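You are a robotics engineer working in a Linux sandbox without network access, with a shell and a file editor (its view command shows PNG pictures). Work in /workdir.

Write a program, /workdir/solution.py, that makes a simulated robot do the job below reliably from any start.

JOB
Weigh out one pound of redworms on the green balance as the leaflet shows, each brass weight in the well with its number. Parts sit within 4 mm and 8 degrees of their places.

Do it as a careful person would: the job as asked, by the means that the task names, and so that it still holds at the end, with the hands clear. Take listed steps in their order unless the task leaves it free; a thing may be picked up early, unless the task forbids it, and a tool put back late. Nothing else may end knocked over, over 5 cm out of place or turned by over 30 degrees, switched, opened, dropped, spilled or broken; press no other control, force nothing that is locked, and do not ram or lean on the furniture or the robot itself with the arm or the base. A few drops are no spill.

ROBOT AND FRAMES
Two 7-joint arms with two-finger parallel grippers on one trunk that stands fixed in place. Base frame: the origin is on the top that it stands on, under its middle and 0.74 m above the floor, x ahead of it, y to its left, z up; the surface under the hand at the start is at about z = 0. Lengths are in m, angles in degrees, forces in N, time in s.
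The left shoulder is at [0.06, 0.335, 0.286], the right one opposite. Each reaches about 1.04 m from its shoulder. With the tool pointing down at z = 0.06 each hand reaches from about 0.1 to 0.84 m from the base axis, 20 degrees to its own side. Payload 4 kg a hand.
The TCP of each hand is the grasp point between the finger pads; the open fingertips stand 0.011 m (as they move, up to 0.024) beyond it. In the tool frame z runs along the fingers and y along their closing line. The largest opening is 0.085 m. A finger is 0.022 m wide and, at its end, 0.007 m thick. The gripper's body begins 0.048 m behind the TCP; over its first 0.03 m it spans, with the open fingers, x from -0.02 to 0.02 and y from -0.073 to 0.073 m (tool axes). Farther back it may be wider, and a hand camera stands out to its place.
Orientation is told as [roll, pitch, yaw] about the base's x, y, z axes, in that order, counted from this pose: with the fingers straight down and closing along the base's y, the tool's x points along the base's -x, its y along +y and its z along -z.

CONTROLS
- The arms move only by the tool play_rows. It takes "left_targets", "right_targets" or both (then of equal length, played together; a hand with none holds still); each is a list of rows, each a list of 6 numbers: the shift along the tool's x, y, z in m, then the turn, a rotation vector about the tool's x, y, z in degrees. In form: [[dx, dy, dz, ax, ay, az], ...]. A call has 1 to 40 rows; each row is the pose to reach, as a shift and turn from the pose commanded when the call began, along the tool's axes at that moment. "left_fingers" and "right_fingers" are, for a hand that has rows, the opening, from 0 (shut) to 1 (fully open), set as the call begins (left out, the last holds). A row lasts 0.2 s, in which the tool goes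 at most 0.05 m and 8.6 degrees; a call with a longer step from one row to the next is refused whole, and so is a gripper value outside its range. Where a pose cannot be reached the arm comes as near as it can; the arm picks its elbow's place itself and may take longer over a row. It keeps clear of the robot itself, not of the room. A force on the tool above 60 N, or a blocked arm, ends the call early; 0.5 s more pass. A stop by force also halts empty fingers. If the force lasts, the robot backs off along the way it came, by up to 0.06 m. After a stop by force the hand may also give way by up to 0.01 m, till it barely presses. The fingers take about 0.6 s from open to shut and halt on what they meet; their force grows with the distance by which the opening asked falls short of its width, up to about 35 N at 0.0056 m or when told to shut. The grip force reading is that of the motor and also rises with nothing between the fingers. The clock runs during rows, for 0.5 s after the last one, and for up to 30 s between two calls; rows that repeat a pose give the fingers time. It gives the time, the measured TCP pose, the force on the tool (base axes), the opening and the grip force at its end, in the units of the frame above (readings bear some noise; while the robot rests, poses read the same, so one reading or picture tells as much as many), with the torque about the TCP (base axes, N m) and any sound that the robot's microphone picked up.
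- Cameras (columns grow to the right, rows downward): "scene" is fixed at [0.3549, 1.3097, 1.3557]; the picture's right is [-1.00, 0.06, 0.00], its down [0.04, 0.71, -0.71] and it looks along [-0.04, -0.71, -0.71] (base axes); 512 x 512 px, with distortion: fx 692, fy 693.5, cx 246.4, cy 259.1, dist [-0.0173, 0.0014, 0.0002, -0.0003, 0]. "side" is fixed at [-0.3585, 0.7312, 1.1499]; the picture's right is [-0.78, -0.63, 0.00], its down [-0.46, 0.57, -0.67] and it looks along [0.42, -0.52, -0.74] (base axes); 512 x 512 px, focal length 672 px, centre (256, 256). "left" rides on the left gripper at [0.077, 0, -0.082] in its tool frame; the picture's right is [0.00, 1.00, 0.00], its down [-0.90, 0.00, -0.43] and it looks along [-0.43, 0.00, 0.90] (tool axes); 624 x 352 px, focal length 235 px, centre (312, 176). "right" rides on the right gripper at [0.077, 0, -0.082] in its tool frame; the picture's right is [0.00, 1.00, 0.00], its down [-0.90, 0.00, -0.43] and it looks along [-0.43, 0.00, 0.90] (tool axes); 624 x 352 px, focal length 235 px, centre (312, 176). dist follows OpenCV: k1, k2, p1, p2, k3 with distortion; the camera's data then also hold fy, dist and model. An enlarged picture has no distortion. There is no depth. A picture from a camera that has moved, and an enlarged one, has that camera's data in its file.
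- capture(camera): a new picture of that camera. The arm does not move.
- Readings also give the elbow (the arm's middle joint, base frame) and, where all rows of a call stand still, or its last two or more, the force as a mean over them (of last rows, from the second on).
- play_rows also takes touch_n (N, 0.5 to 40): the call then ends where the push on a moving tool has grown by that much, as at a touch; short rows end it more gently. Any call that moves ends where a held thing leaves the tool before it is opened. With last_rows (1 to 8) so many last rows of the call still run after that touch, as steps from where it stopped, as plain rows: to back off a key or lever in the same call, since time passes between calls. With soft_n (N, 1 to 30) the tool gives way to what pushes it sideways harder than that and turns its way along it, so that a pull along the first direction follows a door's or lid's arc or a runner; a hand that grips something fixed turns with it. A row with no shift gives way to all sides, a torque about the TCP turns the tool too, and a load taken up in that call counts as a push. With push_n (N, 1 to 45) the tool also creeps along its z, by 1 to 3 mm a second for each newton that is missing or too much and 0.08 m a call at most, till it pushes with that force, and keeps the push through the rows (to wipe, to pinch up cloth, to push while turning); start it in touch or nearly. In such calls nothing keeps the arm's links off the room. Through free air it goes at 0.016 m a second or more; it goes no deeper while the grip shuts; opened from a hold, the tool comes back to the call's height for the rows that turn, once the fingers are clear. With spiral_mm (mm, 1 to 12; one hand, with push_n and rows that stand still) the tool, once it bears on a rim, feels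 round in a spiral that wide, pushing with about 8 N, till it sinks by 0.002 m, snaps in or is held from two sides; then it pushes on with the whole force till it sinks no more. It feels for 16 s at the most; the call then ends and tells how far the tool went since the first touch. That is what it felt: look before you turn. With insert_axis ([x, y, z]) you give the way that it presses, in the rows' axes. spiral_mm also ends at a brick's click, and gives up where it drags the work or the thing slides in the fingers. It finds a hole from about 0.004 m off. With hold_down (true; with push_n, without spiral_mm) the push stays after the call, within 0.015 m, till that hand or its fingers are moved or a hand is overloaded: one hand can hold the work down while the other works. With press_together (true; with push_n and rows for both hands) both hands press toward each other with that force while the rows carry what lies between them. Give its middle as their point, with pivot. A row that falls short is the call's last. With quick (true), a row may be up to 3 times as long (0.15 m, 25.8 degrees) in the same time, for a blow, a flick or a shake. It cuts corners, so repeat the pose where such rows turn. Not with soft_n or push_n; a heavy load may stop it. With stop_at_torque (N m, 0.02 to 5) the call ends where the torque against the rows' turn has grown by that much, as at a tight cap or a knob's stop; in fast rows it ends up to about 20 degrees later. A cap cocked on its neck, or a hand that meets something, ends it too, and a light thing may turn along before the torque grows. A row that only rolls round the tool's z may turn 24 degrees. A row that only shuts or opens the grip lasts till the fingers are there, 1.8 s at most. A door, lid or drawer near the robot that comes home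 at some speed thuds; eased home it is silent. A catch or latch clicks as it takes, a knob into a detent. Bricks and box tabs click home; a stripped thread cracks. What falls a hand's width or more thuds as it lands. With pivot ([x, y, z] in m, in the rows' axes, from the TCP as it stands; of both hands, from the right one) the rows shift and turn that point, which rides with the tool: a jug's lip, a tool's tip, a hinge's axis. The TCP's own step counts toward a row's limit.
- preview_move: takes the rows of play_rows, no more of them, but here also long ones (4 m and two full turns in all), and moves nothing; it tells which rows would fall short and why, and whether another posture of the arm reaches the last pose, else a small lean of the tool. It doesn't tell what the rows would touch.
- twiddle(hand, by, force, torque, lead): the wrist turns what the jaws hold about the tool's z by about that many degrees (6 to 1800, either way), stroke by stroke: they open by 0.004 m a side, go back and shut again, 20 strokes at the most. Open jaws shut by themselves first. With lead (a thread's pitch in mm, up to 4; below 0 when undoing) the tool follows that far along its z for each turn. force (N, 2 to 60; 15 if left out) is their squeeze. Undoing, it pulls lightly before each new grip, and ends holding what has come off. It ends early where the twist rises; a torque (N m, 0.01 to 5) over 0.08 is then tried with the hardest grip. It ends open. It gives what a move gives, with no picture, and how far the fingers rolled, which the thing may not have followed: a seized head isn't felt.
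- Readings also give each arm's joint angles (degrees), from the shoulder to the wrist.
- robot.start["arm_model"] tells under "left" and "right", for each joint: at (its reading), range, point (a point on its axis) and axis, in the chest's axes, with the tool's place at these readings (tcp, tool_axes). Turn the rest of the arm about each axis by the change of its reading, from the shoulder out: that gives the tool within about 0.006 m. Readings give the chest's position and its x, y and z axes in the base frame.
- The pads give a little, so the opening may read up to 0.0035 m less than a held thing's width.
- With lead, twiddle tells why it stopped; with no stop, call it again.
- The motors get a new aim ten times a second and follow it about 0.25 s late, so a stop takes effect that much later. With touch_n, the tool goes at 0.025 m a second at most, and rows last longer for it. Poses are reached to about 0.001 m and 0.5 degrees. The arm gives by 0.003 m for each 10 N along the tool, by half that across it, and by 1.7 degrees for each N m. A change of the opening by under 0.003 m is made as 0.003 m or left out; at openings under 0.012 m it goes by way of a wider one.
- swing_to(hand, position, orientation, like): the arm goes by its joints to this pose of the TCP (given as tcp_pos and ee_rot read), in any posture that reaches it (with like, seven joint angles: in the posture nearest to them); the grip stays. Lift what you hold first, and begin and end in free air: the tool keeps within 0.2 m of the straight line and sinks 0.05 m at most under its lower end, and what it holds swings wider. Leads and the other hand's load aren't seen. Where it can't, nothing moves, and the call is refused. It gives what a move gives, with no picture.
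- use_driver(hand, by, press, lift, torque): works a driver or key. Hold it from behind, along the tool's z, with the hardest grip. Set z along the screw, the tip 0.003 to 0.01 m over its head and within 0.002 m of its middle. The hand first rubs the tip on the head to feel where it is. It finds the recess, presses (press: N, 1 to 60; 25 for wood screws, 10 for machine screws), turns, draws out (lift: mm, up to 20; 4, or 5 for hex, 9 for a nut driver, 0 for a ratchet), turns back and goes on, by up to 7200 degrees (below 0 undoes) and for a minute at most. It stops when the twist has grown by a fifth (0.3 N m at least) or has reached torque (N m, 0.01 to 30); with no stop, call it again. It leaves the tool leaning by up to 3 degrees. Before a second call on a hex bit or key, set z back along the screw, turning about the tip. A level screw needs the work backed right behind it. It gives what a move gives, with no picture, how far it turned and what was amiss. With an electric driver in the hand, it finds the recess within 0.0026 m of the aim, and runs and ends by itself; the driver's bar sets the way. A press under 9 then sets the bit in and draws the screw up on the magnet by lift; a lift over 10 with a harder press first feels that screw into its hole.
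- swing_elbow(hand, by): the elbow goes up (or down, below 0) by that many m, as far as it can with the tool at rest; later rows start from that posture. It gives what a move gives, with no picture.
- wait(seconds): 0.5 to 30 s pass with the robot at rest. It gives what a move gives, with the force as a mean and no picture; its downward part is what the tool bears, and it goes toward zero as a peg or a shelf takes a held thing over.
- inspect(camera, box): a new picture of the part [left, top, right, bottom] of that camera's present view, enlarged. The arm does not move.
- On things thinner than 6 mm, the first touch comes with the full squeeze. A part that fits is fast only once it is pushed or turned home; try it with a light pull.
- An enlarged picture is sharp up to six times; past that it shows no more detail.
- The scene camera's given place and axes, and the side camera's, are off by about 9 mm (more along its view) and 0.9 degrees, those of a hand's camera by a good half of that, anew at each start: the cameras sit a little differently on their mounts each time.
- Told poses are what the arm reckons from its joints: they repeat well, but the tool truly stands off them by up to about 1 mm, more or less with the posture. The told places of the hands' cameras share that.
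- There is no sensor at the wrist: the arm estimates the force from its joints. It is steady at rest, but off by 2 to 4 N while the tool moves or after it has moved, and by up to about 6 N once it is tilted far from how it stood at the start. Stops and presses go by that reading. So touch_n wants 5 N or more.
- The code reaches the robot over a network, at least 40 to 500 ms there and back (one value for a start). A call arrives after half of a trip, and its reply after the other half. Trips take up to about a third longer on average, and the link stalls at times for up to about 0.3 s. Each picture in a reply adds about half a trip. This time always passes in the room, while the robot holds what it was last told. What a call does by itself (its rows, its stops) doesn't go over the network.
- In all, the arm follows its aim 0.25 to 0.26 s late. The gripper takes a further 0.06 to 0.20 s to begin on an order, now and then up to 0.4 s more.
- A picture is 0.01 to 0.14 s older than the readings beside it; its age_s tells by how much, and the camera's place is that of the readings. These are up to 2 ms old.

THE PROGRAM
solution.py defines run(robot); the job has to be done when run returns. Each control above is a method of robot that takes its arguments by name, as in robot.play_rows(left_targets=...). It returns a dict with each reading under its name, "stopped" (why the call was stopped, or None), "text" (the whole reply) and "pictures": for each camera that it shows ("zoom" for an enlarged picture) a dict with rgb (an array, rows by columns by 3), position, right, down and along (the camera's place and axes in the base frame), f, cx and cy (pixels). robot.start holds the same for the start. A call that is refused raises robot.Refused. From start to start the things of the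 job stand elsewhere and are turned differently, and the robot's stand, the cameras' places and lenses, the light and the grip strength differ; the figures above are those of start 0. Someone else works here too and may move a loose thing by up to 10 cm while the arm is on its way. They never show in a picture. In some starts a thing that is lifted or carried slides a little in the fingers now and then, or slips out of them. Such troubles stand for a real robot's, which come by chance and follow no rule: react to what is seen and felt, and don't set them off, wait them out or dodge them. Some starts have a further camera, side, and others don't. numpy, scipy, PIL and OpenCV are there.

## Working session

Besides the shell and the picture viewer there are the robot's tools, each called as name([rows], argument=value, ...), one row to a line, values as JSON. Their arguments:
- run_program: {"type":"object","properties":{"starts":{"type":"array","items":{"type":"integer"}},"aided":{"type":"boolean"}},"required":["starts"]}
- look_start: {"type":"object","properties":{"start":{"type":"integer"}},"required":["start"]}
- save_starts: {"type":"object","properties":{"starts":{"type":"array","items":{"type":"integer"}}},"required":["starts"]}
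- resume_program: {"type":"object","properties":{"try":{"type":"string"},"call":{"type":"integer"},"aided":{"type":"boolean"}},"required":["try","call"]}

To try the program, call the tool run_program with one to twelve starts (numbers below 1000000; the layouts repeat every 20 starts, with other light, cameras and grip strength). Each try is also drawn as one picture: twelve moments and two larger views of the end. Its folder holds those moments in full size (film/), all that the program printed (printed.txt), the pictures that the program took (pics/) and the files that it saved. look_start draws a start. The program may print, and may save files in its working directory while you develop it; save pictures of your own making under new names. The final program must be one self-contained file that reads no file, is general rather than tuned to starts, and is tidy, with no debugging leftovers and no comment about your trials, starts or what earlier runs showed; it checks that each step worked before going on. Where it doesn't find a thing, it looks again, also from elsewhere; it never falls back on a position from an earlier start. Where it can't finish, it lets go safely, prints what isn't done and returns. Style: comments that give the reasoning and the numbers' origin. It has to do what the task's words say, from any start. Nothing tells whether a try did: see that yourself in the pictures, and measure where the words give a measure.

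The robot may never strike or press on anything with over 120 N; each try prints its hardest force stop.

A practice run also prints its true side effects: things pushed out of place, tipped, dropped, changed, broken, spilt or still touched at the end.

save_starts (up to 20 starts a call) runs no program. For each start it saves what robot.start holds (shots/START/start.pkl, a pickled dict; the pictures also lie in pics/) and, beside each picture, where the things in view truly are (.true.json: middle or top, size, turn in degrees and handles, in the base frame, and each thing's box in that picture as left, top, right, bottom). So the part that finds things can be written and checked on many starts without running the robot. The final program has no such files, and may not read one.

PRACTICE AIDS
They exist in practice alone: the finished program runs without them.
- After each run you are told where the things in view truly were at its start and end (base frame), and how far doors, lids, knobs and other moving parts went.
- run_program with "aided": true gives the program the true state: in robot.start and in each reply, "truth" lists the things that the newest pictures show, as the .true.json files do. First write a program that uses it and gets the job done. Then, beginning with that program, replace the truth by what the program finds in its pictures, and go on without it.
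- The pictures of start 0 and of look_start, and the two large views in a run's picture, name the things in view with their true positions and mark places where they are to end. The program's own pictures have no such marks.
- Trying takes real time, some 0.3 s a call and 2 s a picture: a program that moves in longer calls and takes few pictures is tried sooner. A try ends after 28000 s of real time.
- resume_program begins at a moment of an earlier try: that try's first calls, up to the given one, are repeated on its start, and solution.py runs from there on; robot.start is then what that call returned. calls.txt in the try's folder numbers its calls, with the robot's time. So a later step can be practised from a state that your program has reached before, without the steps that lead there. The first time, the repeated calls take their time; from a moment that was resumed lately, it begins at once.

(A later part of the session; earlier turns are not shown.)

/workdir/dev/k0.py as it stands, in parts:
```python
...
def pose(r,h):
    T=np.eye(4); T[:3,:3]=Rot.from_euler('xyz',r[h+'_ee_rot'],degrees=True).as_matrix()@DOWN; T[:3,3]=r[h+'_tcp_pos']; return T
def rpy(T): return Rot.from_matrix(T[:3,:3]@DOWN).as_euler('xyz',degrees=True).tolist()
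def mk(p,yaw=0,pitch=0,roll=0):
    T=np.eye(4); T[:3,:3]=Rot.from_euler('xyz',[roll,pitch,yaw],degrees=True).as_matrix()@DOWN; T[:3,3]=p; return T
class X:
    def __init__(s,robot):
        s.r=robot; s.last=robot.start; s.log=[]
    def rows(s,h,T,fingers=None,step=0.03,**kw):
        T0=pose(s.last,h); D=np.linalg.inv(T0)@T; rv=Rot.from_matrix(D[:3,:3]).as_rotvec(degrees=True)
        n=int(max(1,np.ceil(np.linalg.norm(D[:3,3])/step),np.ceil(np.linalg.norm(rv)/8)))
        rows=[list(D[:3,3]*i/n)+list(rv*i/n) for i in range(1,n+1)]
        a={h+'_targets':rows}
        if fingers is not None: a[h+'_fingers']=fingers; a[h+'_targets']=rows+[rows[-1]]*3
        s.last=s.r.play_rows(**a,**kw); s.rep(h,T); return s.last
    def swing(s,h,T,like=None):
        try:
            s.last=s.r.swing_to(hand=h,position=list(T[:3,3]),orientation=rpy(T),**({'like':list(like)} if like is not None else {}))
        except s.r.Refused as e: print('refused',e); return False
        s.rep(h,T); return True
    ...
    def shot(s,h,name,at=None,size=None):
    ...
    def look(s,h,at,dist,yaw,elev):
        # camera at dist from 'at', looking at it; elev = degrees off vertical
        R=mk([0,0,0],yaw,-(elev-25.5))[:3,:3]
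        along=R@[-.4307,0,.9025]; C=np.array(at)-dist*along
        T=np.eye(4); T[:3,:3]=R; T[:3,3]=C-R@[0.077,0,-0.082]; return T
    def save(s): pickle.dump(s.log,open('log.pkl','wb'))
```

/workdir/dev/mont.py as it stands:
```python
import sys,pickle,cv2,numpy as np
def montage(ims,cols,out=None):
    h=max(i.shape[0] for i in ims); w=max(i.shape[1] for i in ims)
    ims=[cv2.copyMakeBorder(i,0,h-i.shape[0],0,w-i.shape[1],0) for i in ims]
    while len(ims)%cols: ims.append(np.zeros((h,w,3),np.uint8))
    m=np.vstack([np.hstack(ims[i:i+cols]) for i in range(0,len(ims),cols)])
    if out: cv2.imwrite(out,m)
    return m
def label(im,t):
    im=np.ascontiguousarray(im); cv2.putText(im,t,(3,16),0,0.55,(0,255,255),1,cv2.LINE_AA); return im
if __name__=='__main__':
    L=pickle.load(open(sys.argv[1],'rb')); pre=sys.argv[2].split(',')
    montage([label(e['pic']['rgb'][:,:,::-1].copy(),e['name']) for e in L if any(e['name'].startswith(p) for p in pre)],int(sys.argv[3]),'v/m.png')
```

View /workdir/v/m1.png

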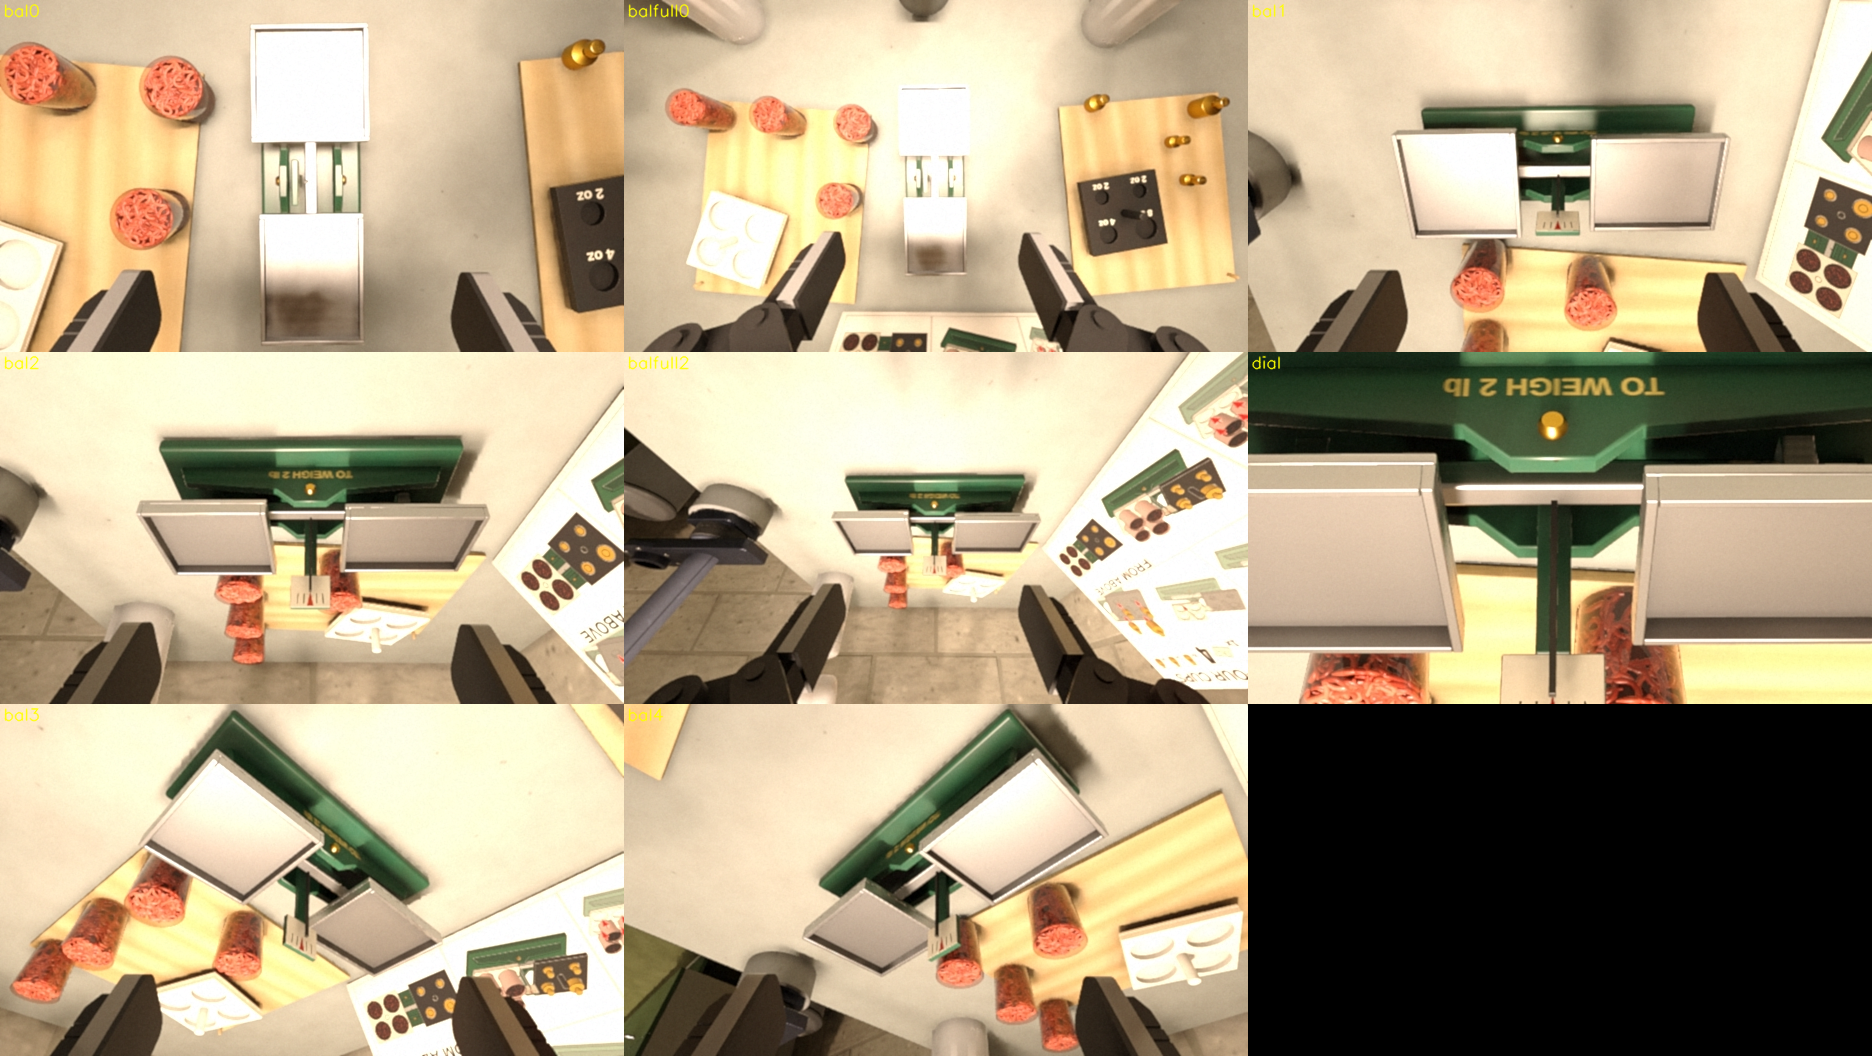

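View /workdir/v/m.png

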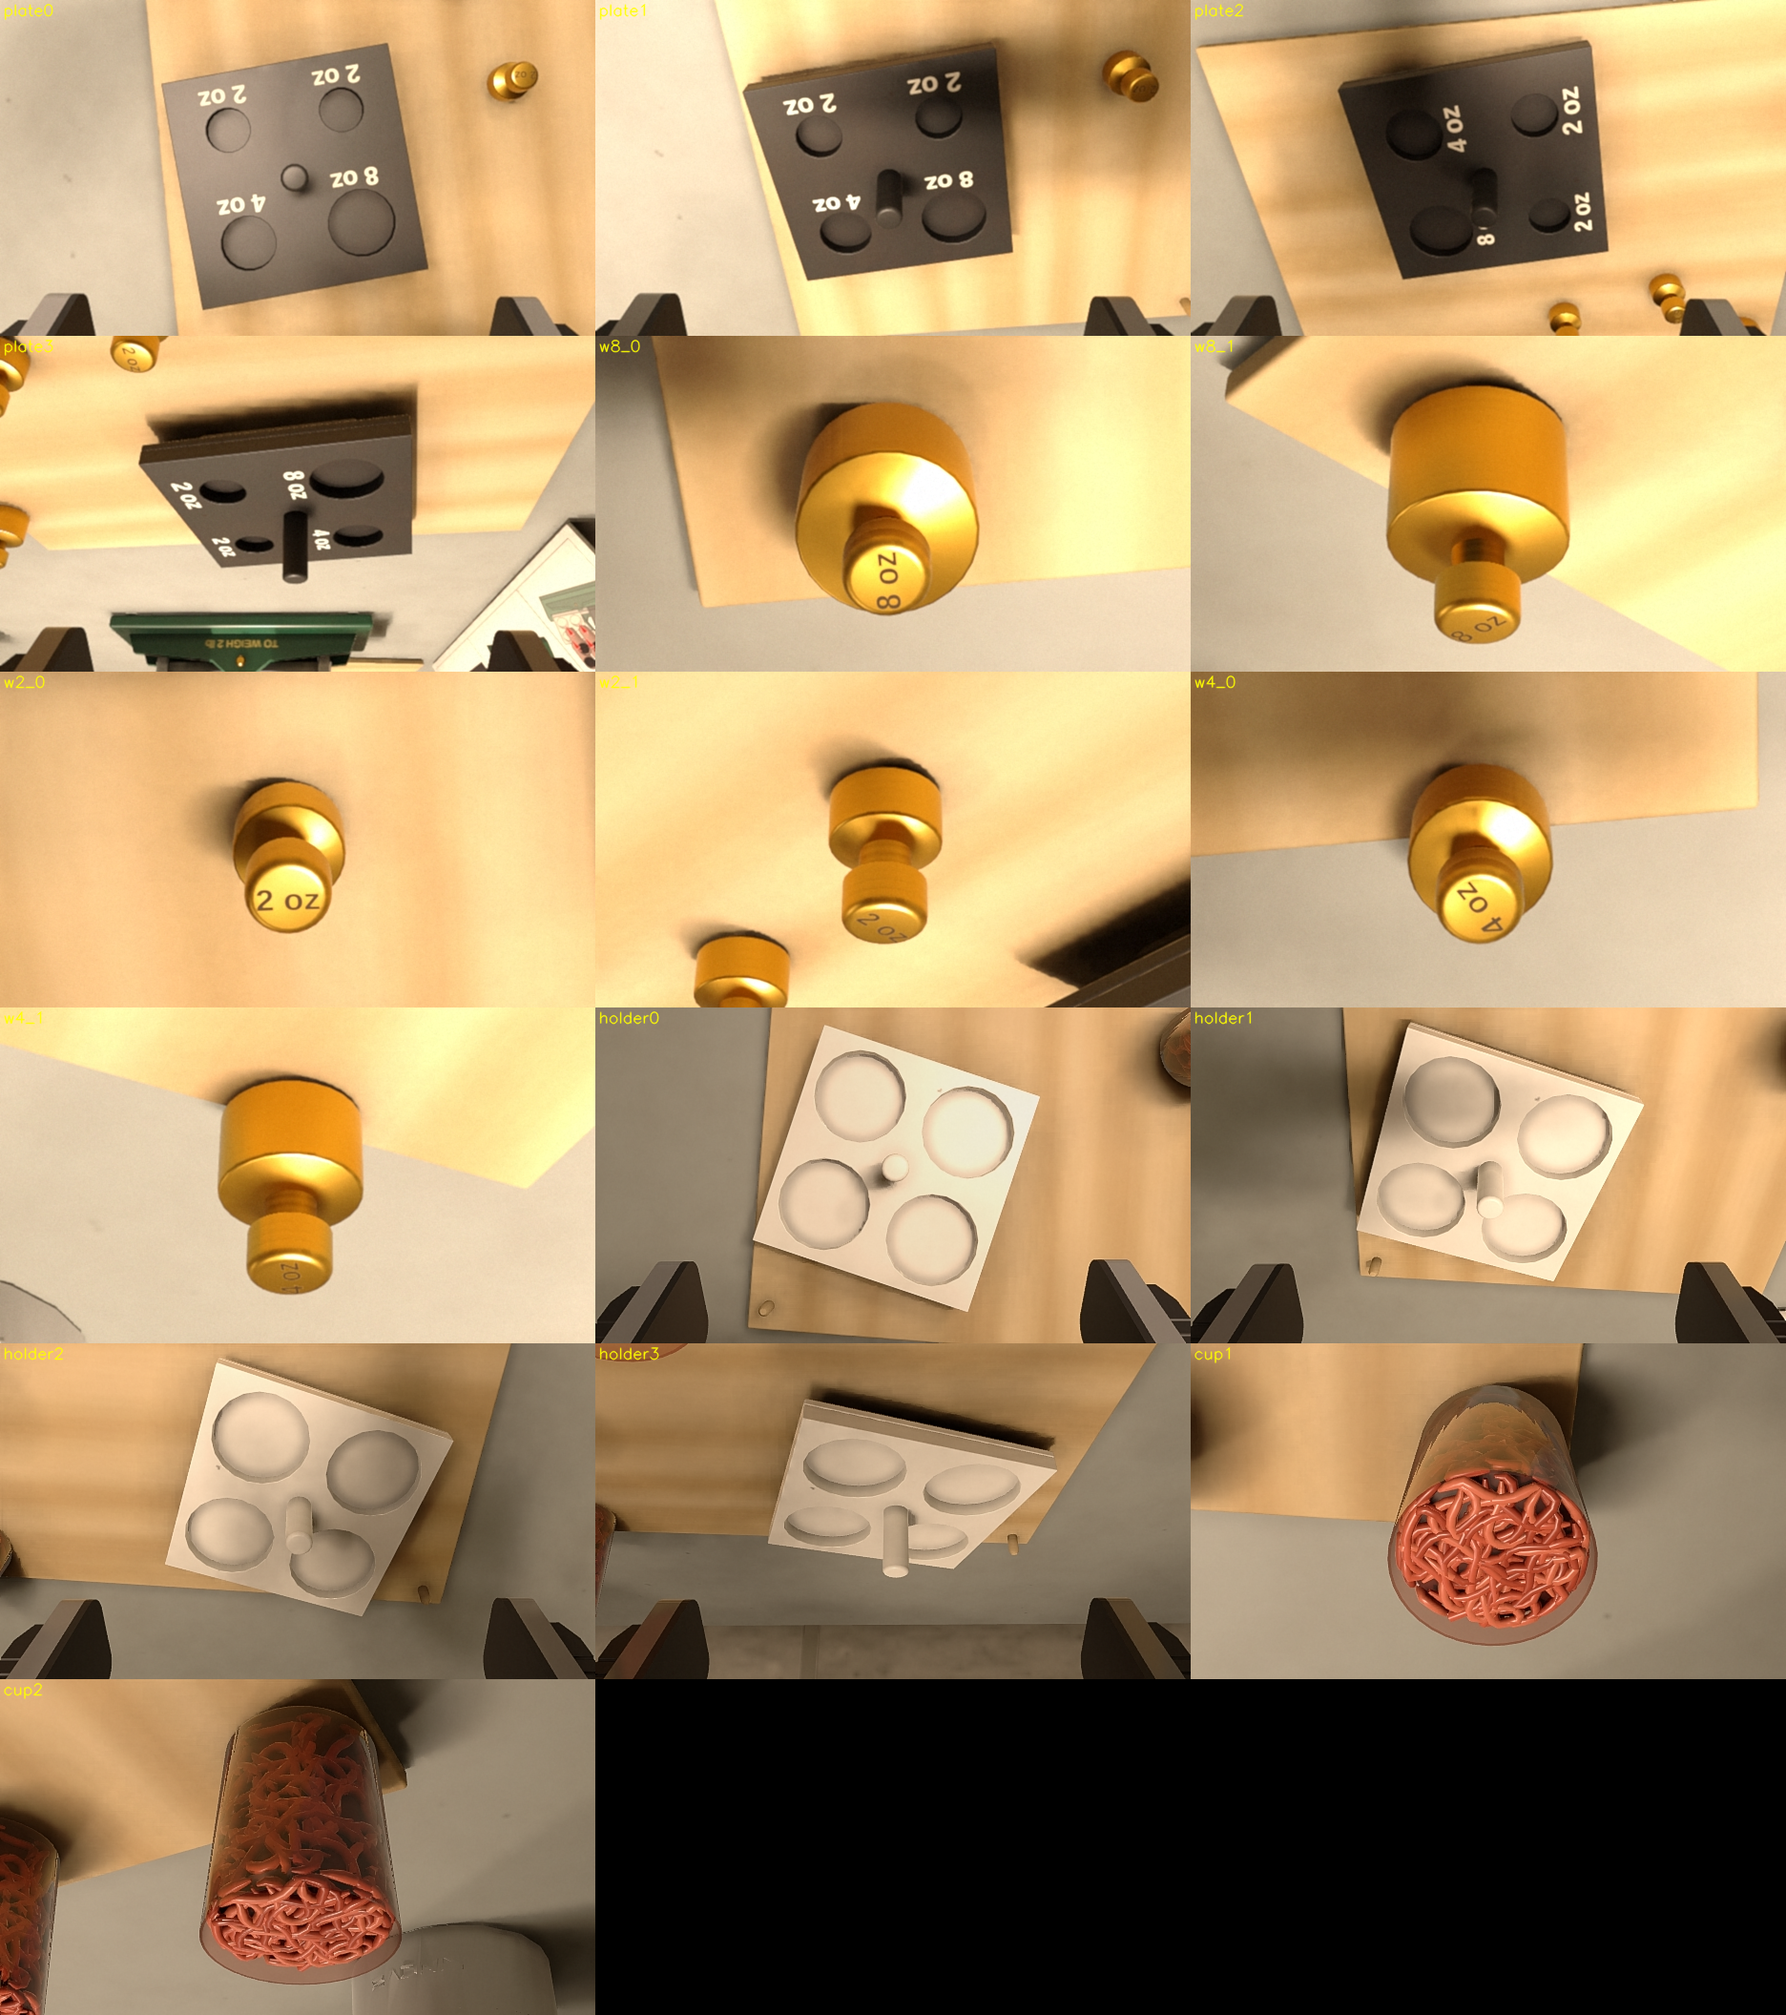

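```bash
cd /workdir; cat > dev/ortho.py <<'E'
import sys; sys.path.insert(0,'dev')
from k0 import *; from mont import *
def proj(p,P):
    c=(P-p['position'])@np.array([p['right'],p['down'],p['along']]).T
    z=np.maximum(c[...,2],1e-3); return p['cx']+p['f']*c[...,0]/z, p['cy']+p.get('fy',p['f'])*c[...,1]/z
ims=[]
for s in range(20):
    st=pickle.load(open(f'shots/{s}/start.pkl','rb'))
    xs=np.arange(1.0,-0.3,-0.005); ys=np.arange(1.2,-1.1,-0.005)
    P=np.stack(list(np.meshgrid(xs,ys,indexing='ij'))+[np.zeros((len(xs),len(ys)))],-1)
    out=np.zeros(P.shape,np.uint8)
    for c in ['side','scene']:
        p=st['pictures'][c]; u,v=proj(p,P)
        im=cv2.remap(p['rgb'],u.astype('f4'),v.astype('f4'),cv2.INTER_LINEAR); ok=(u>0)&(u<511)&(v>0)&(v<511)
        if c=='scene' and p['position'][1]<0: ok&=P[...,1]>0
        out[ok]=im[ok][:,::-1]
    for y in(-0.8,-0.6,0.6,0.8): out[::3,int((1.2-y)/0.005)]=(0,255,0)
    for x in(0.8,0.6,0): out[int((1.0-x)/0.005),::3]=(0,255,0)
    ims.append(label(out,str(s)))
montage(ims,4,'v/m.png')
E
python3 dev/ortho.py
```

```text
(no output)
```

View /workdir/v/m.png

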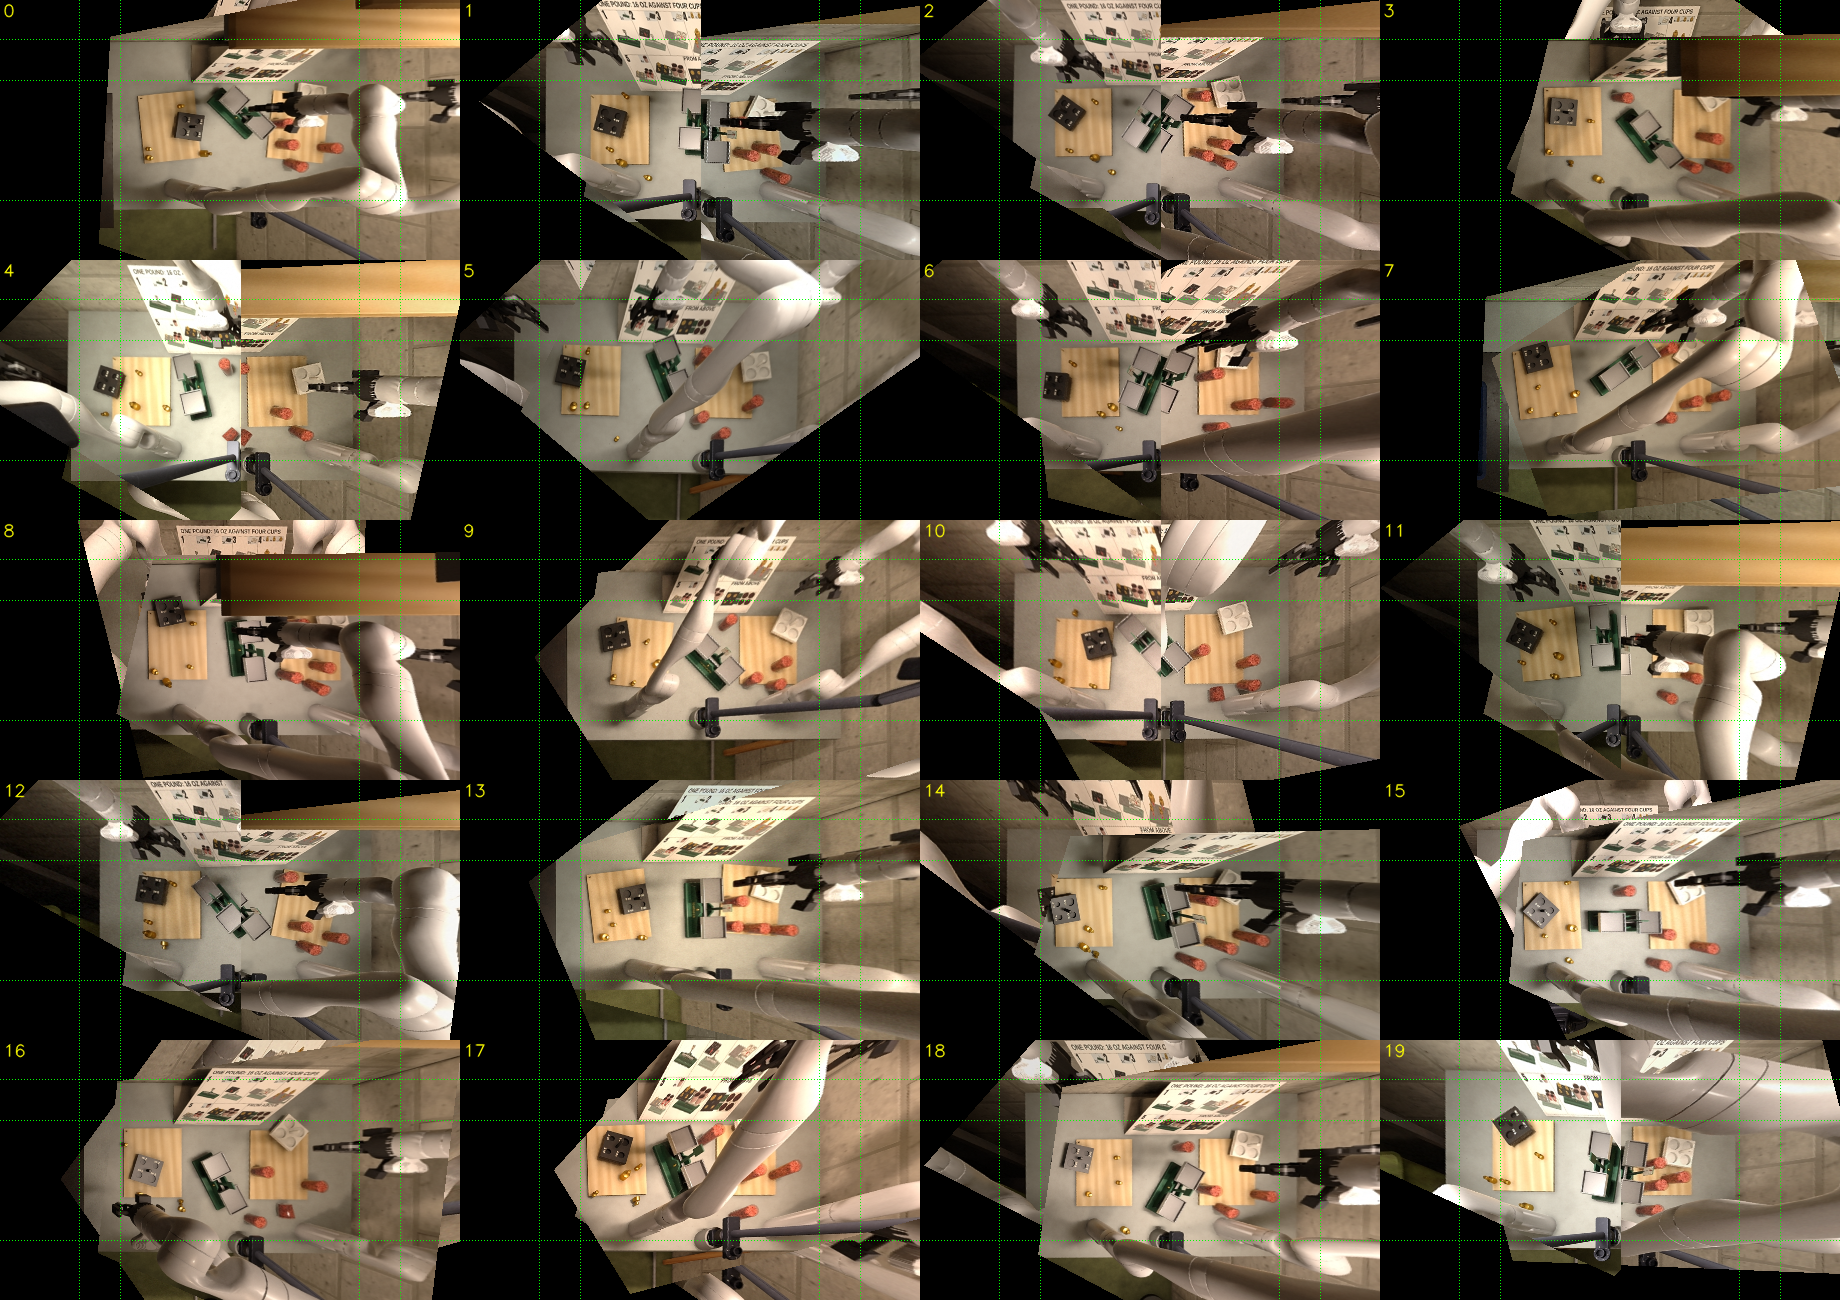

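```bash
cd /workdir
cat > src/10_geometry.py <<'E'
# ----------------------------------------------------------------------------
# Rigid motions and convex solids
# ----------------------------------------------------------------------------
X, Y, Z = np.eye(3)


def rigid(shift=(0, 0, 0), turn=(0, 0, 0)):
    """Pose from a shift and a rotation vector in radians."""
    pose = np.eye(4)
    pose[:3, :3] = cv2.Rodrigues(np.asarray(turn, float))[0]
    pose[:3, 3] = shift
    return pose


def spin(axis, degrees):
    return rigid(turn=np.asarray(axis) * np.radians(degrees))


def inv(pose):
    back = np.eye(4)
    back[:3, :3] = pose[:3, :3].T
    back[:3, 3] = -pose[:3, :3].T @ pose[:3, 3]
    return back


def carry(pose, points):
    """Points given in a pose's frame, told in the frame that holds the pose."""
    return np.asarray(points) @ pose[:3, :3].T + pose[:3, 3]


def twist(pose):
    """The reverse of rigid(), as one vector of six."""
    return np.r_[pose[:3, 3], Rotation.from_matrix(pose[:3, :3]).as_rotvec()]


def unit(v):
    return v / np.maximum(np.linalg.norm(v, axis=-1, keepdims=True), 1e-12)


def angle(a, b):
    return np.degrees(np.arccos(np.clip(unit(a) @ unit(b), -1, 1)))


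def tilt(pose):
    return angle(pose[:3, 2], Z)


def heading(pose):
    return np.degrees(np.arctan2(pose[1, 0], pose[0, 0]))


def aligned(a, b):
    """The least turn that takes direction a to direction b."""
    axis = np.cross(a, b)
    if np.linalg.norm(axis) < 1e-9:
        axis = np.cross(a, X if abs(a[0]) < 0.9 else Y)
    return spin(unit(axis), angle(a, b))


def turned_about(pose, point, turn):
    return rigid(point) @ turn @ rigid(-np.asarray(point)) @ pose


def blend(a, b, share):
    step = twist(inv(a) @ b) * share
    return a @ rigid(step[:3], step[3:])


# A convex solid is an array of planes (nx, ny, nz, d), inside where all n.p < d.
def box(x, y, z):
    return np.array([[-1, 0, 0, -x[0]], [1, 0, 0, x[1]], [0, -1, 0, -y[0]],
                     [0, 1, 0, y[1]], [0, 0, -1, -z[0]], [0, 0, 1, z[1]]], float)


def cone(z0, r0, z1, r1, x=0.0, y=0.0, sides=20):
    a = np.arange(sides) * 2 * np.pi / sides
    n = unit(np.c_[np.cos(a), np.sin(a), np.full(sides, (r0 - r1) / (z1 - z0))])
    on = np.c_[x + r0 * np.cos(a), y + r0 * np.sin(a), np.full(sides, z0)]
    return np.r_[np.c_[n, (n * on).sum(1)], [[0, 0, -1, -z0], [0, 0, 1, z1]]]


def placed(solid, pose):
    n = solid[:, :3] @ pose[:3, :3].T
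    return np.c_[n, solid[:, 3] + n @ pose[:3, 3]]


def distance(solid, points):
    """How far points lie outside a solid. It errs low at corners, the safe side."""
    return (points @ solid[:, :3].T - solid[:, 3]).max(-1)


def hidden(solids, eye, points, slack=0.0005):
    """Which points the solids, shrunk by slack, hide from the eye."""
    out = np.zeros(len(points), bool)
    for solid in solids:
        room = solid[:, 3] - slack - solid[:, :3] @ eye
        rate = (points - eye) @ solid[:, :3].T
        t = room / np.where(np.abs(rate) < 1e-12, 1e-12, rate)
        enter = np.where(rate < -1e-12, t, 0).max(1)
        leave = np.where(rate < -1e-12, 1, t).min(1)
        out |= np.maximum(enter, 0) < np.minimum(leave, 1)
    return out


E
cat > src/40_kinematics.py <<'E'
# ----------------------------------------------------------------------------
# Kinematics, from robot.start["arm_model"]
# ----------------------------------------------------------------------------
HANDS = ("left", "right")
# The tool's axes at orientation [0, 0, 0]: fingers down, closing along y.
FINGERS_DOWN = np.diag([-1.0, 1.0, -1.0, 1.0])


def tool_pose(reply, hand):
    pose = np.eye(4)
    pose[:3, :3] = Rotation.from_euler("xyz", reply[hand + "_ee_rot"], degrees=True).as_matrix()
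    pose[:3, 3] = reply[hand + "_tcp_pos"]
    return pose @ FINGERS_DOWN


def turns(axis, radians):
    """Rotation matrices about one axis for an array of angles."""
    k = np.cross(np.eye(3), axis)
    radians = radians[:, None, None]
    return np.eye(3) + np.sin(radians) * k + (1 - np.cos(radians)) * (k @ k)


class Chain:
    """One arm. Postures are rows of seven angles in degrees."""

    def __init__(self, start, hand):
        model = start["arm_model"][hand]
        chest = rigid(start["chest position"])
        chest[:3, :3] = np.array(start["chest axes"]).T
        self.at = np.array(model["at"])
        self.range = np.array(model["range"])
        self.points = carry(chest, model["point"])
        self.axes = unit(np.array(model["axis"]) @ chest[:3, :3].T)
        self.tool = rigid(carry(chest, model["tcp"]))
        self.tool[:3, :3] = Rotation.from_matrix(
            chest[:3, :3] @ np.array(model["tool_axes"]).T).as_matrix()
        # With all joints at zero the arm stands straight up, its axes along
        # z, y, z, y, z, y, z: that gives the lengths and signs for solve().
        tool, points, axes = (a[0] for a in self.forward(np.zeros((1, 7))))
        self.signs = np.sign(axes.sum(1))
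        self.straight = tool[:3, :3]
        self.shoulder = np.r_[points[0, :2], points[1, 2]]
        self.upper, self.fore = points[3, 2] - points[1, 2], points[5, 2] - points[3, 2]
        self.hand = tool[2, 3] - points[5, 2]

    def forward(self, q):
        """For each posture: the tool's pose, and each joint's point and axis."""
        n = len(q)
        r, p = np.tile(np.eye(3), (n, 1, 1)), np.zeros((n, 3))
        points, axes = np.empty((n, 7, 3)), np.empty((n, 7, 3))
        for j in range(7):
            points[:, j], axes[:, j] = r @ self.points[j] + p, r @ self.axes[j]
            r = r @ turns(self.axes[j], np.radians(q[:, j] - self.at[j]))
            p = points[:, j] - r @ self.points[j]
        tool = np.tile(np.eye(4), (n, 1, 1))
        tool[:, :3, :3], tool[:, :3, 3] = r @ self.tool[:3, :3], r @ self.tool[:3, 3] + p
        return tool, points, axes

    def pose(self, q):
        return self.forward(np.array([q], float))[0][0]

    def follow(self, q, poses, steps=4):
        """The postures nearest to q that reach the poses, and which of them do."""
        q = np.array(q, float)
        for step in range(steps + 1):
            tool, points, axes = self.forward(q)
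            off = poses[:, :3, :3] @ tool[:, :3, :3].transpose(0, 2, 1)
            miss = np.c_[poses[:, :3, 3] - tool[:, :3, 3],
                         0.3 * Rotation.from_matrix(off, assume_valid=True).as_rotvec()]
            if step == steps:
                return q, np.linalg.norm(miss, axis=1) < 0.001
            jac = np.concatenate([np.cross(axes, tool[:, None, :3, 3] - points), 0.3 * axes], 2)
            gram = jac.transpose(0, 2, 1) @ jac + 1e-5 * np.eye(6)
            q += np.degrees(np.clip(jac @ np.linalg.solve(gram, miss[..., None]), -0.3, 0.3)[..., 0])

    def slack(self, q):
        """Degrees left to the nearest joint limit."""
        return np.minimum(q - self.range[:, 0], self.range[:, 1] - q).min(-1)

    def solve(self, poses, swivels=(0, -25, 25, -50, 50)):
        """Postures for the poses, and the index of the pose that each one reaches.

        The third joint is set to each swivel (0 keeps the elbow up); shoulder,
        elbow and wrist then follow as for ball joints, and follow() takes up
        the centimetre by which the real links are set off sideways.
        """
        index = np.repeat(np.arange(len(poses)), len(swivels))
        poses = poses[index]
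        t3 = np.radians(np.tile(swivels, len(poses) // len(swivels)))
        w = poses[:, :3, 3] - self.hand * poses[:, :3, 2] - self.shoulder
        cos4 = ((w ** 2).sum(1) - self.upper ** 2 - self.fore ** 2) / (2 * self.upper * self.fore)
        t4 = np.arccos(np.clip(cos4, -1, 1))
        bent = self.fore * np.sin(t4)
        out = np.sqrt(np.maximum((w[:, :2] ** 2).sum(1) - (bent * np.sin(t3)) ** 2, 0))
        t1 = np.arctan2(w[:, 1], w[:, 0]) - np.arctan2(bent * np.sin(t3), out)
        t2 = np.arctan2(out, w[:, 2]) - np.arctan2(bent * np.cos(t3), self.upper + self.fore * np.cos(t4))
        arm = turns(Z, t1) @ turns(Y, t2) @ turns(Z, t3) @ turns(Y, t4)
        m = arm.transpose(0, 2, 1) @ poses[:, :3, :3] @ self.straight.T
        # Of the wrist's two solutions, the one that stays clear of the fifth joint's limits.
        side = np.where(m[:, 0, 2] > -0.7 * np.hypot(m[:, 0, 2], m[:, 1, 2]), 1, -1)
        t5 = np.arctan2(side * m[:, 1, 2], side * m[:, 0, 2])
        t6 = side * np.arccos(np.clip(m[:, 2, 2], -1, 1))
        t7 = np.arctan2(side * m[:, 2, 1], -side * m[:, 2, 0])
        q = (np.degrees(np.c_[t1, t2, t3, t4, t5, t6, t7]) * self.signs + 180) % 360 - 180
        near = (np.abs(cos4) < 1) & (self.slack(q) > -5)
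        if not near.any():
            return np.zeros((0, 7)), np.zeros(0, int)
        q, reached = self.follow(q[near], poses[near], 3)
        good = reached & (self.slack(q) > 0)
        return q[good], index[near][good]


E
sed -i 's/, assume_valid=True//' src/40_kinematics.py
cat > src/00_head.py <<'E'
import cv2
import numpy as np
from scipy.spatial.transform import Rotation

E
cat src/00_head.py src/10_geometry.py src/40_kinematics.py > /tmp/t.py; cat >> /tmp/t.py <<'E'
import pickle,time
np.set_printoptions(precision=4,suppress=True,linewidth=200)
st=pickle.load(open('shots/13/start.pkl','rb')); L=pickle.load(open('runs/003_start13/log.pkl','rb'))
for h in HANDS:
    c=Chain(st,h); print(c.signs,c.shoulder,c.upper,c.fore,c.hand,c.straight.ravel()); print(c.forward(np.zeros((1,7)))[1][0].T)
    E=[e for e in L if e['hand']==h]
    print(np.abs([twist(inv(e['T'])@c.pose(e['reply'][h+'_joint angles'])) for e in E]).max(0))
    P=np.array([e['T'] for e in E]*50); t=time.time(); q,i=c.solve(P); print(time.time()-t,len(P),len(q),len(set(i))); print(q[:5])
    print(np.array([twist(inv(e['T'])@np.r_[np.c_[e['pic']['right'],e['pic']['down'],e['pic']['along'],e['pic']['position']],[[0,0,0,1]]]) for e in E])[:6])
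E
python3 /tmp/t.py
```

```text
[-1.  1.  1.  1.  1.  1.  1.] [0.0603 0.3302 0.2857] 0.4208111011893398 0.31435736595179276 0.309499987088081 [-1.     -0.      0.0001  0.     -1.     -0.0002  0.0001 -0.0002  1.    ]
[[0.0603 0.0603 0.0603 0.0603 0.0603 0.0603 0.0603]
 [0.3302 0.3356 0.3419 0.3355 0.3292 0.329  0.3288]
 [0.1574 0.2857 0.4961 0.7065 0.9149 1.0209 1.1883]]Traceback (most recent call last):
  File "/tmp/t.py", line 227, in <module>
    print(np.abs([twist(inv(e['T'])@c.pose(e['reply'][h+'_joint angles'])) for e in E]).max(0))
                                           ~~~~~~~~~~^^^^^^^^^^^^^^^^^^^
KeyError: 'left_joint angles'
```

```bash
cd /workdir; python3 - <<'E'
import pickle
L=pickle.load(open('runs/003_start13/log.pkl','rb')); print(L[0]['reply'], L[1]['reply'], len(L[0]['truth']))
E
sed -i '/joint angles/d' /tmp/t.py; python3 /tmp/t.py
```

```text
{'stopped': None, 'text': '1.68 times; it has an f, cx and cy of its own', '1.68 times; it has an f, cx and cy of its own': ''} {'stopped': None, 'text': 'taken', 'taken': ''} 16
[-1.  1.  1.  1.  1.  1.  1.] [0.0603 0.3302 0.2857] 0.4208111011893398 0.31435736595179276 0.309499987088081 [-1.     -0.      0.0001  0.     -1.     -0.0002  0.0001 -0.0002  1.    ]
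[[0.0603 0.0603 0.0603 0.0603 0.0603 0.0603 0.0603]
 [0.3302 0.3356 0.3419 0.3355 0.3292 0.329  0.3288]
 [0.1574 0.2857 0.4961 0.7065 0.9149 1.0209 1.1883]]
0.3942553997039795 900 4200 850
[[ 34.2118  33.3733   0.0275  63.0038 -14.5884 104.6309 144.7064]
 [ 21.8898  35.6506 -24.8749  62.3272  -3.6611 103.0486 134.8594]
 [ 47.0112  34.2237  25.0741  63.7006 -24.8019 107.9104 154.1376]
 [ 11.894   41.1986 -49.5673  61.7926   9.0359 103.4436 123.6419]
 [ 58.3606  38.606   50.3432  64.2888 -35.5479 113.486  164.1802]]
[[ 0.0773 -0.0007 -0.0813 -0.3492 -0.3482  1.5432]
 [ 0.0772 -0.0005 -0.0812 -0.3491 -0.3484  1.5431]
 [ 0.0763 -0.0004 -0.0813 -0.3491 -0.3489  1.5432]
 [ 0.077  -0.0005 -0.0816 -0.35   -0.3478  1.5423]
 [ 0.0769 -0.0005 -0.0818 -0.3499 -0.3471  1.5428]
 [ 0.0769 -0.0004 -0.0819 -0.3499 -0.3468  1.543 ]]
[ 1.  1. -1.  1. -1.  1. -1.] [ 0.0601 -0.3298  0.2857] 0.42077304331876714 0.31430705576758067 0.3095001159861692 [-1.     -0.0002  0.0001  0.0002 -1.      0.      0.0001  0.      1.    ]
[[ 0.0601  0.0602  0.0601  0.0601  0.0602  0.0601  0.0601]
 [-0.3298 -0.3352 -0.3415 -0.3352 -0.3288 -0.3286 -0.3284]
 [ 0.1574  0.2857  0.4961  0.7065  0.9149  1.0208  1.1883]]
0.04683876037597656 300 1350 300
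[[  15.3334   39.7869   25.0882   73.0423  -12.1495   96.0203 -170.4632]
 [ -10.957    41.2201  -24.8685   71.6664   11.1566   95.7029  166.6116]
 [  27.1719   45.1348   50.3937   73.6297  -24.379   100.2154 -157.9989]
 [ -21.5527   47.709   -49.5511   71.1281   24.3323   99.5497  154.0957]
 [ -19.2919    6.9383  -24.8395  118.9903    4.1759   50.3827  172.2011]]
[[ 0.0761  0.0004 -0.0819 -0.3491 -0.3494  1.5432]
 [ 0.076   0.0003 -0.0814 -0.3474 -0.3489  1.5423]
 [ 0.0772  0.0007 -0.0816 -0.3498 -0.3493  1.5425]
 [ 0.077   0.0006 -0.0818 -0.3474 -0.3491  1.5424]
 [ 0.0773 -0.0008 -0.0816 -0.351  -0.3473  1.5411]
 [ 0.0771 -0.0011 -0.0821 -0.3483 -0.3464  1.5418]]
```

```bash
cd /workdir; cat src/00_head.py src/10_geometry.py src/40_kinematics.py > solution.py; sed 's/class X:/class Ex:/' dev/k0.py >> solution.py; sed -i 's/class X:/class Ex:/' dev/k0.py; cat >> solution.py <<'E'
def run(robot):
    x=Ex(robot); C={h:Chain(robot.start,h) for h in HANDS}
    def go(h,T,sw=0):
        q,_=C[h].solve(np.array([T]),(sw,))
        if not len(q): print('no ik'); return False
        print('want',q[0].round(1)); return x.swing(h,T,q[0])
    def cam(h):
        r=robot.wait(seconds=1.0); x.last=r; p=robot.capture(camera=h)['pictures'][h]
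        Tc=np.r_[np.c_[p['right'],p['down'],p['along'],p['position']],[[0,0,0,1]]]
        print('mount',twist(inv(pose(r,h))@Tc), 'fk',twist(inv(pose(r,h))@C[h].pose(np.array(r[h+'_joint angles']))))
    go('right',mk([0.38,-0.2,0.3],0)); cam('right')
    go('left',mk([0.36,0.3,0.25],150)); cam('left')
    x.rows('left',mk([0.36,0.3,0.25],150),fingers=1)
    x.rows('left',mk([0.36,0.3,0.15],150))
    x.rows('left',mk([0.36,0.3,0.25],150))
    x.rows('left',mk([0.4,0.05,0.25],90)); cam('left')
    x.rows('left',mk([0.36,0.3,0.25],150))
    go('left',mk([0.36,0.3,0.25],150),50)
    x.rows('left',mk([0.36,0.3,0.15],150))
    x.rows('left',mk([0.36,0.3,0.25],150))
    def prev(h,T,tag):
        D=inv(pose(x.last,h))@T; v=twist(D); n=10
        r=robot.preview_move(**{h+'_targets':[list(v[:3]*i/n)+list(np.degrees(v[3:])*i/n) for i in range(1,n+1)]})
        print(tag,r['text'][:600].replace('\n',' | '))
        return r
    # toward own base, tool leaning inward 40 deg, camera on the upper side / lower side
    for yaw,pitch in [(0,40),(180,-40),(0,30)]:
        go('left',mk([0.3,0.33,0.2],yaw,pitch))
        x.rows('left',mk([0.22,0.33,0.1],yaw,pitch),fingers=0.4)
        r=prev('left',mk([0.06,0.33,0.1],yaw,pitch),'base')
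        x.rows('left',mk([0.3,0.33,0.2],yaw,pitch))
    print({k:v for k,v in r.items() if k not in('text','truth')})
    # gripper seen by the other camera
    go('right',mk([0.38,-0.1,0.22],0))
    go('left',x.look('left',[0.38,-0.1,0.28],0.35,-90,85))
    for f in (1,0.66,0.25):
        x.rows('right',mk([0.38,-0.1,0.22],-90),fingers=f); x.shot('left',f'g{f}',[0.38,-0.1,0.255],0.13); x.log[-1]['other']=pose(x.last,'right'); x.log[-1]['ow']=x.last['right_width']
    x.shot('left','gall',[0.38,-0.1,0.31],0.28); x.log[-1]['other']=pose(x.last,'right'); x.log[-1]['ow']=x.last['right_width']
    x.rows('right',mk([0.38,-0.1,0.22],0),fingers=0.25)
    x.shot('left','gside',[0.38,-0.1,0.31],0.28); x.log[-1]['other']=pose(x.last,'right')
    x.shot('left','gside2',[0.38,-0.1,0.255],0.13); x.log[-1]['other']=pose(x.last,'right')
    x.save()
E
```

```text
(no output)
```

run_program(starts=[7])

```text
start 7: the program ran to its end; ended at 77 s after 38 calls; force stops 0; side effects: none; picture: runs/004_start7/film.png
truly, at the start (base frame, m): green counter balance middle [0.422, 0.018, 0.069], turned -55.0 degrees; black weight plate middle [0.491, 0.424, 0.04], turned -166.0 degrees; white cup holder middle [0.498, -0.326, 0.04], turned -34.0 degrees; eight ounce weight middle [0.311, 0.239, 0.031], turned 115.0 degrees; four ounce weight middle [0.235, 0.458, 0.027], turned 86.0 degrees; two ounce weight middle [0.215, 0.328, 0.024], turned 30.0 degrees; two ounce weight middle [0.349, 0.418, 0.024], turned -93.0 degrees; redworm portion middle [0.505, -0.188, 0.041], turned -110.0 degrees; redworm portion middle [0.254, -0.299, 0.041], turned 4.0 degrees; redworm portion middle [0.181, -0.188, 0.032], turned -149.0 degrees; redworm portion middle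 [0.281, -0.428, 0.041], turned -156.0 degrees; portions board middle [0.39, -0.295, 0.012], turned -90.0 degrees; right pan carrier middle [0.471, -0.052, 0.072], turned to 0.0 degrees (shut -5.0, open 5.0); left pan carrier middle [0.373, 0.087, 0.072], turned to 0.0 degrees (shut -5.0, open 5.0); balance beam middle [0.422, 0.018, 0.046], turned to -0.0 degrees (shut -2.0, open 2.0); leaflet middle [0.68, 0.02, 0.133], turned -90.0 degrees
truly, at the end (base frame, m): green counter balance middle [0.422, 0.018, 0.069], turned -55.0 degrees; black weight plate middle [0.491, 0.424, 0.04], turned -166.0 degrees; white cup holder middle [0.498, -0.326, 0.04], turned -34.0 degrees; eight ounce weight middle [0.311, 0.239, 0.031], turned 115.0 degrees; four ounce weight middle [0.235, 0.458, 0.027], turned 86.0 degrees; two ounce weight middle [0.215, 0.328, 0.024], turned 30.0 degrees; two ounce weight middle [0.349, 0.418, 0.024], turned -93.0 degrees; redworm portion middle [0.505, -0.188, 0.041], turned -110.0 degrees; redworm portion middle [0.254, -0.299, 0.041], turned 4.0 degrees; redworm portion middle [0.181, -0.188, 0.032], turned -149.0 degrees; redworm portion middle [0.281, -0.428, 0.041], turned -156.0 degrees; right pan carrier middle [0.471, -0.052, 0.072], turned to 0.0 degrees (shut -5.0, open 5.0); balance beam middle [0.422, 0.018, 0.046], turned to -0.0 degrees (shut -2.0, open 2.0); left pan carrier middle [0.373, 0.087, 0.072], turned to 0.0 degrees (shut -5.0, open 5.0); portions board middle [0.39, -0.295, 0.012], turned -90.0 degrees; leaflet middle [0.68, 0.02, 0.133], turned -90.0 degrees
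truly, parts that move: right pan carrier turns from -5 (shut) to 5 (open) degrees: 0 at the start, 0 to 0 on the way, 0 at the end; left pan carrier turns from -5 (shut) to 5 (open) degrees: 0 at the start, 0 to 0 on the way, 0 at the end; balance beam turns from -2 (shut) to 2 (open) degrees: -0 at the start, -0 to -0 on the way, -0 at the end
44.0, 126.6, -15.6, 43.5, 42.6] None
left t 31.2 err [-0.7  0.3  0.6] [-0.1  0.2  0.1] [48.1, 2.5, 45.1, 115.9, -2.1, 62.3, 28.1] None
no ik
left t 36.2 err [ 0.8 -0.3 -1. ] [-0.1  0.1 -0.2] [-6.4, 36.1, -8.7, 122.6, 4.1, 61.9, 174.0] None
base left hand would fall short: row 6, 7, 8, 9, 10 (row 6: the arm would meet the robot's body; short by 0.016 m and 0.0 degrees; no clear posture reaches the last pose from here)
left t 37.9 err [-0.9  0.   1.1] [ 0.  -0.2 -0.2] [-20.8, 33.3, -30.5, 102.6, 9.0, 88.1, 165.0] None
want [ -0.1  29.7   0.1 103.2   0.1  87.1   0.1]
left t 47.0 err [ 0.3 -0.1 -0.6] [0.2 0.  0.2] [0.6, 29.8, 0.9, 103.2, 0.0, 87.0, 0.5] None
left t 49.2 err [-0.6 -0.4  0.7] [-0.1 -0.  -0.2] [0.3, 35.2, 0.7, 123.2, -0.3, 61.7, 0.4] None
base left hand would fall short: row 6, 7, 8, 9, 10 (row 6: the arm would meet the robot's body; short by 0.016 m and 0.0 degrees; no clear posture reaches the last pose from here)
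left t 50.9 err [ 0.3  0.4 -0.1] [-0.1  0.1 -0.2] [0.3, 29.7, 0.9, 103.2, -0.2, 87.0, 0.4] None
no ik
left t 56.7 err [-0.1  0.  -0.1] [-0.   0.2  0.3] [35.0, 34.6, 48.7, 131.1, -21.1, 57.7, -148.0] None
base left hand would fall short: row 5, 6, 7, 8, 9, 10 (row 5: the arm would meet the robot's body; short by 0.004 m and 0.0 degrees; no clear posture reaches the last pose from here)
left t 58.4 err [-0.3  0.1  0.5] [ 0.2 -0.1  0. ] [37.5, 28.7, 53.6, 110.6, -14.0, 81.8, -155.9] None
{'stopped': None, 'left hand would fall short': "row 5, 6, 7, 8, 9, 10 (row 5: the arm would meet the robot's body; short by 0.004 m and 0.0 degrees; no clear posture reaches the last pose from here)", 'pictures': {}}
want [ 35.5  17.    0.  103.3  -0.   59.7 144.6]
right t 60.0 err [ 0.2  0.5 -0.4] [ 0.1 -0.2  0. ] [33.8, 17.1, -2.5, 103.3, 1.1, 59.6, 143.3] None
want [-13.4  12.4   0.1 118.3 -58.4  79.8 -48.6]
left t 66.2 err [-0.1    -0.2419 -0.1597] [-0.1 -0.   0.2] [-11.3, 12.3, 2.5, 118.4, -58.6, 80.2, -48.0] None
right t 69.8 err [-0.3  0.   0.1] [0.3 0.  0.1] [48.3, 17.1, 16.6, 103.7, -5.8, 60.2, 60.5] None
g1 (352, 624, 3) 962.0
right t 71.3 err [0.4 0.1 0. ] [-0.2  0.2  0. ] [48.4, 16.9, 16.7, 104.0, -5.6, 59.6, 60.4] None
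g0.66 (352, 624, 3) 962.0
right t 72.8 err [-0.5 -0.3  0. ] [0.3 0.1 0.1] [48.2, 17.1, 16.6, 103.7, -5.8, 60.2, 60.5] None
g0.25 (352, 624, 3) 962.0
gall (352, 624, 3) 435.4
right t 76.7 err [ 0.1 -0.1 -0.2] [ 0.1 -0.3 -0.2] [34.8, 16.9, -1.2, 103.4, 0.7, 59.5, 143.9] None
gside (352, 624, 3) 435.4
gside2 (352, 624, 3) 962.0
```

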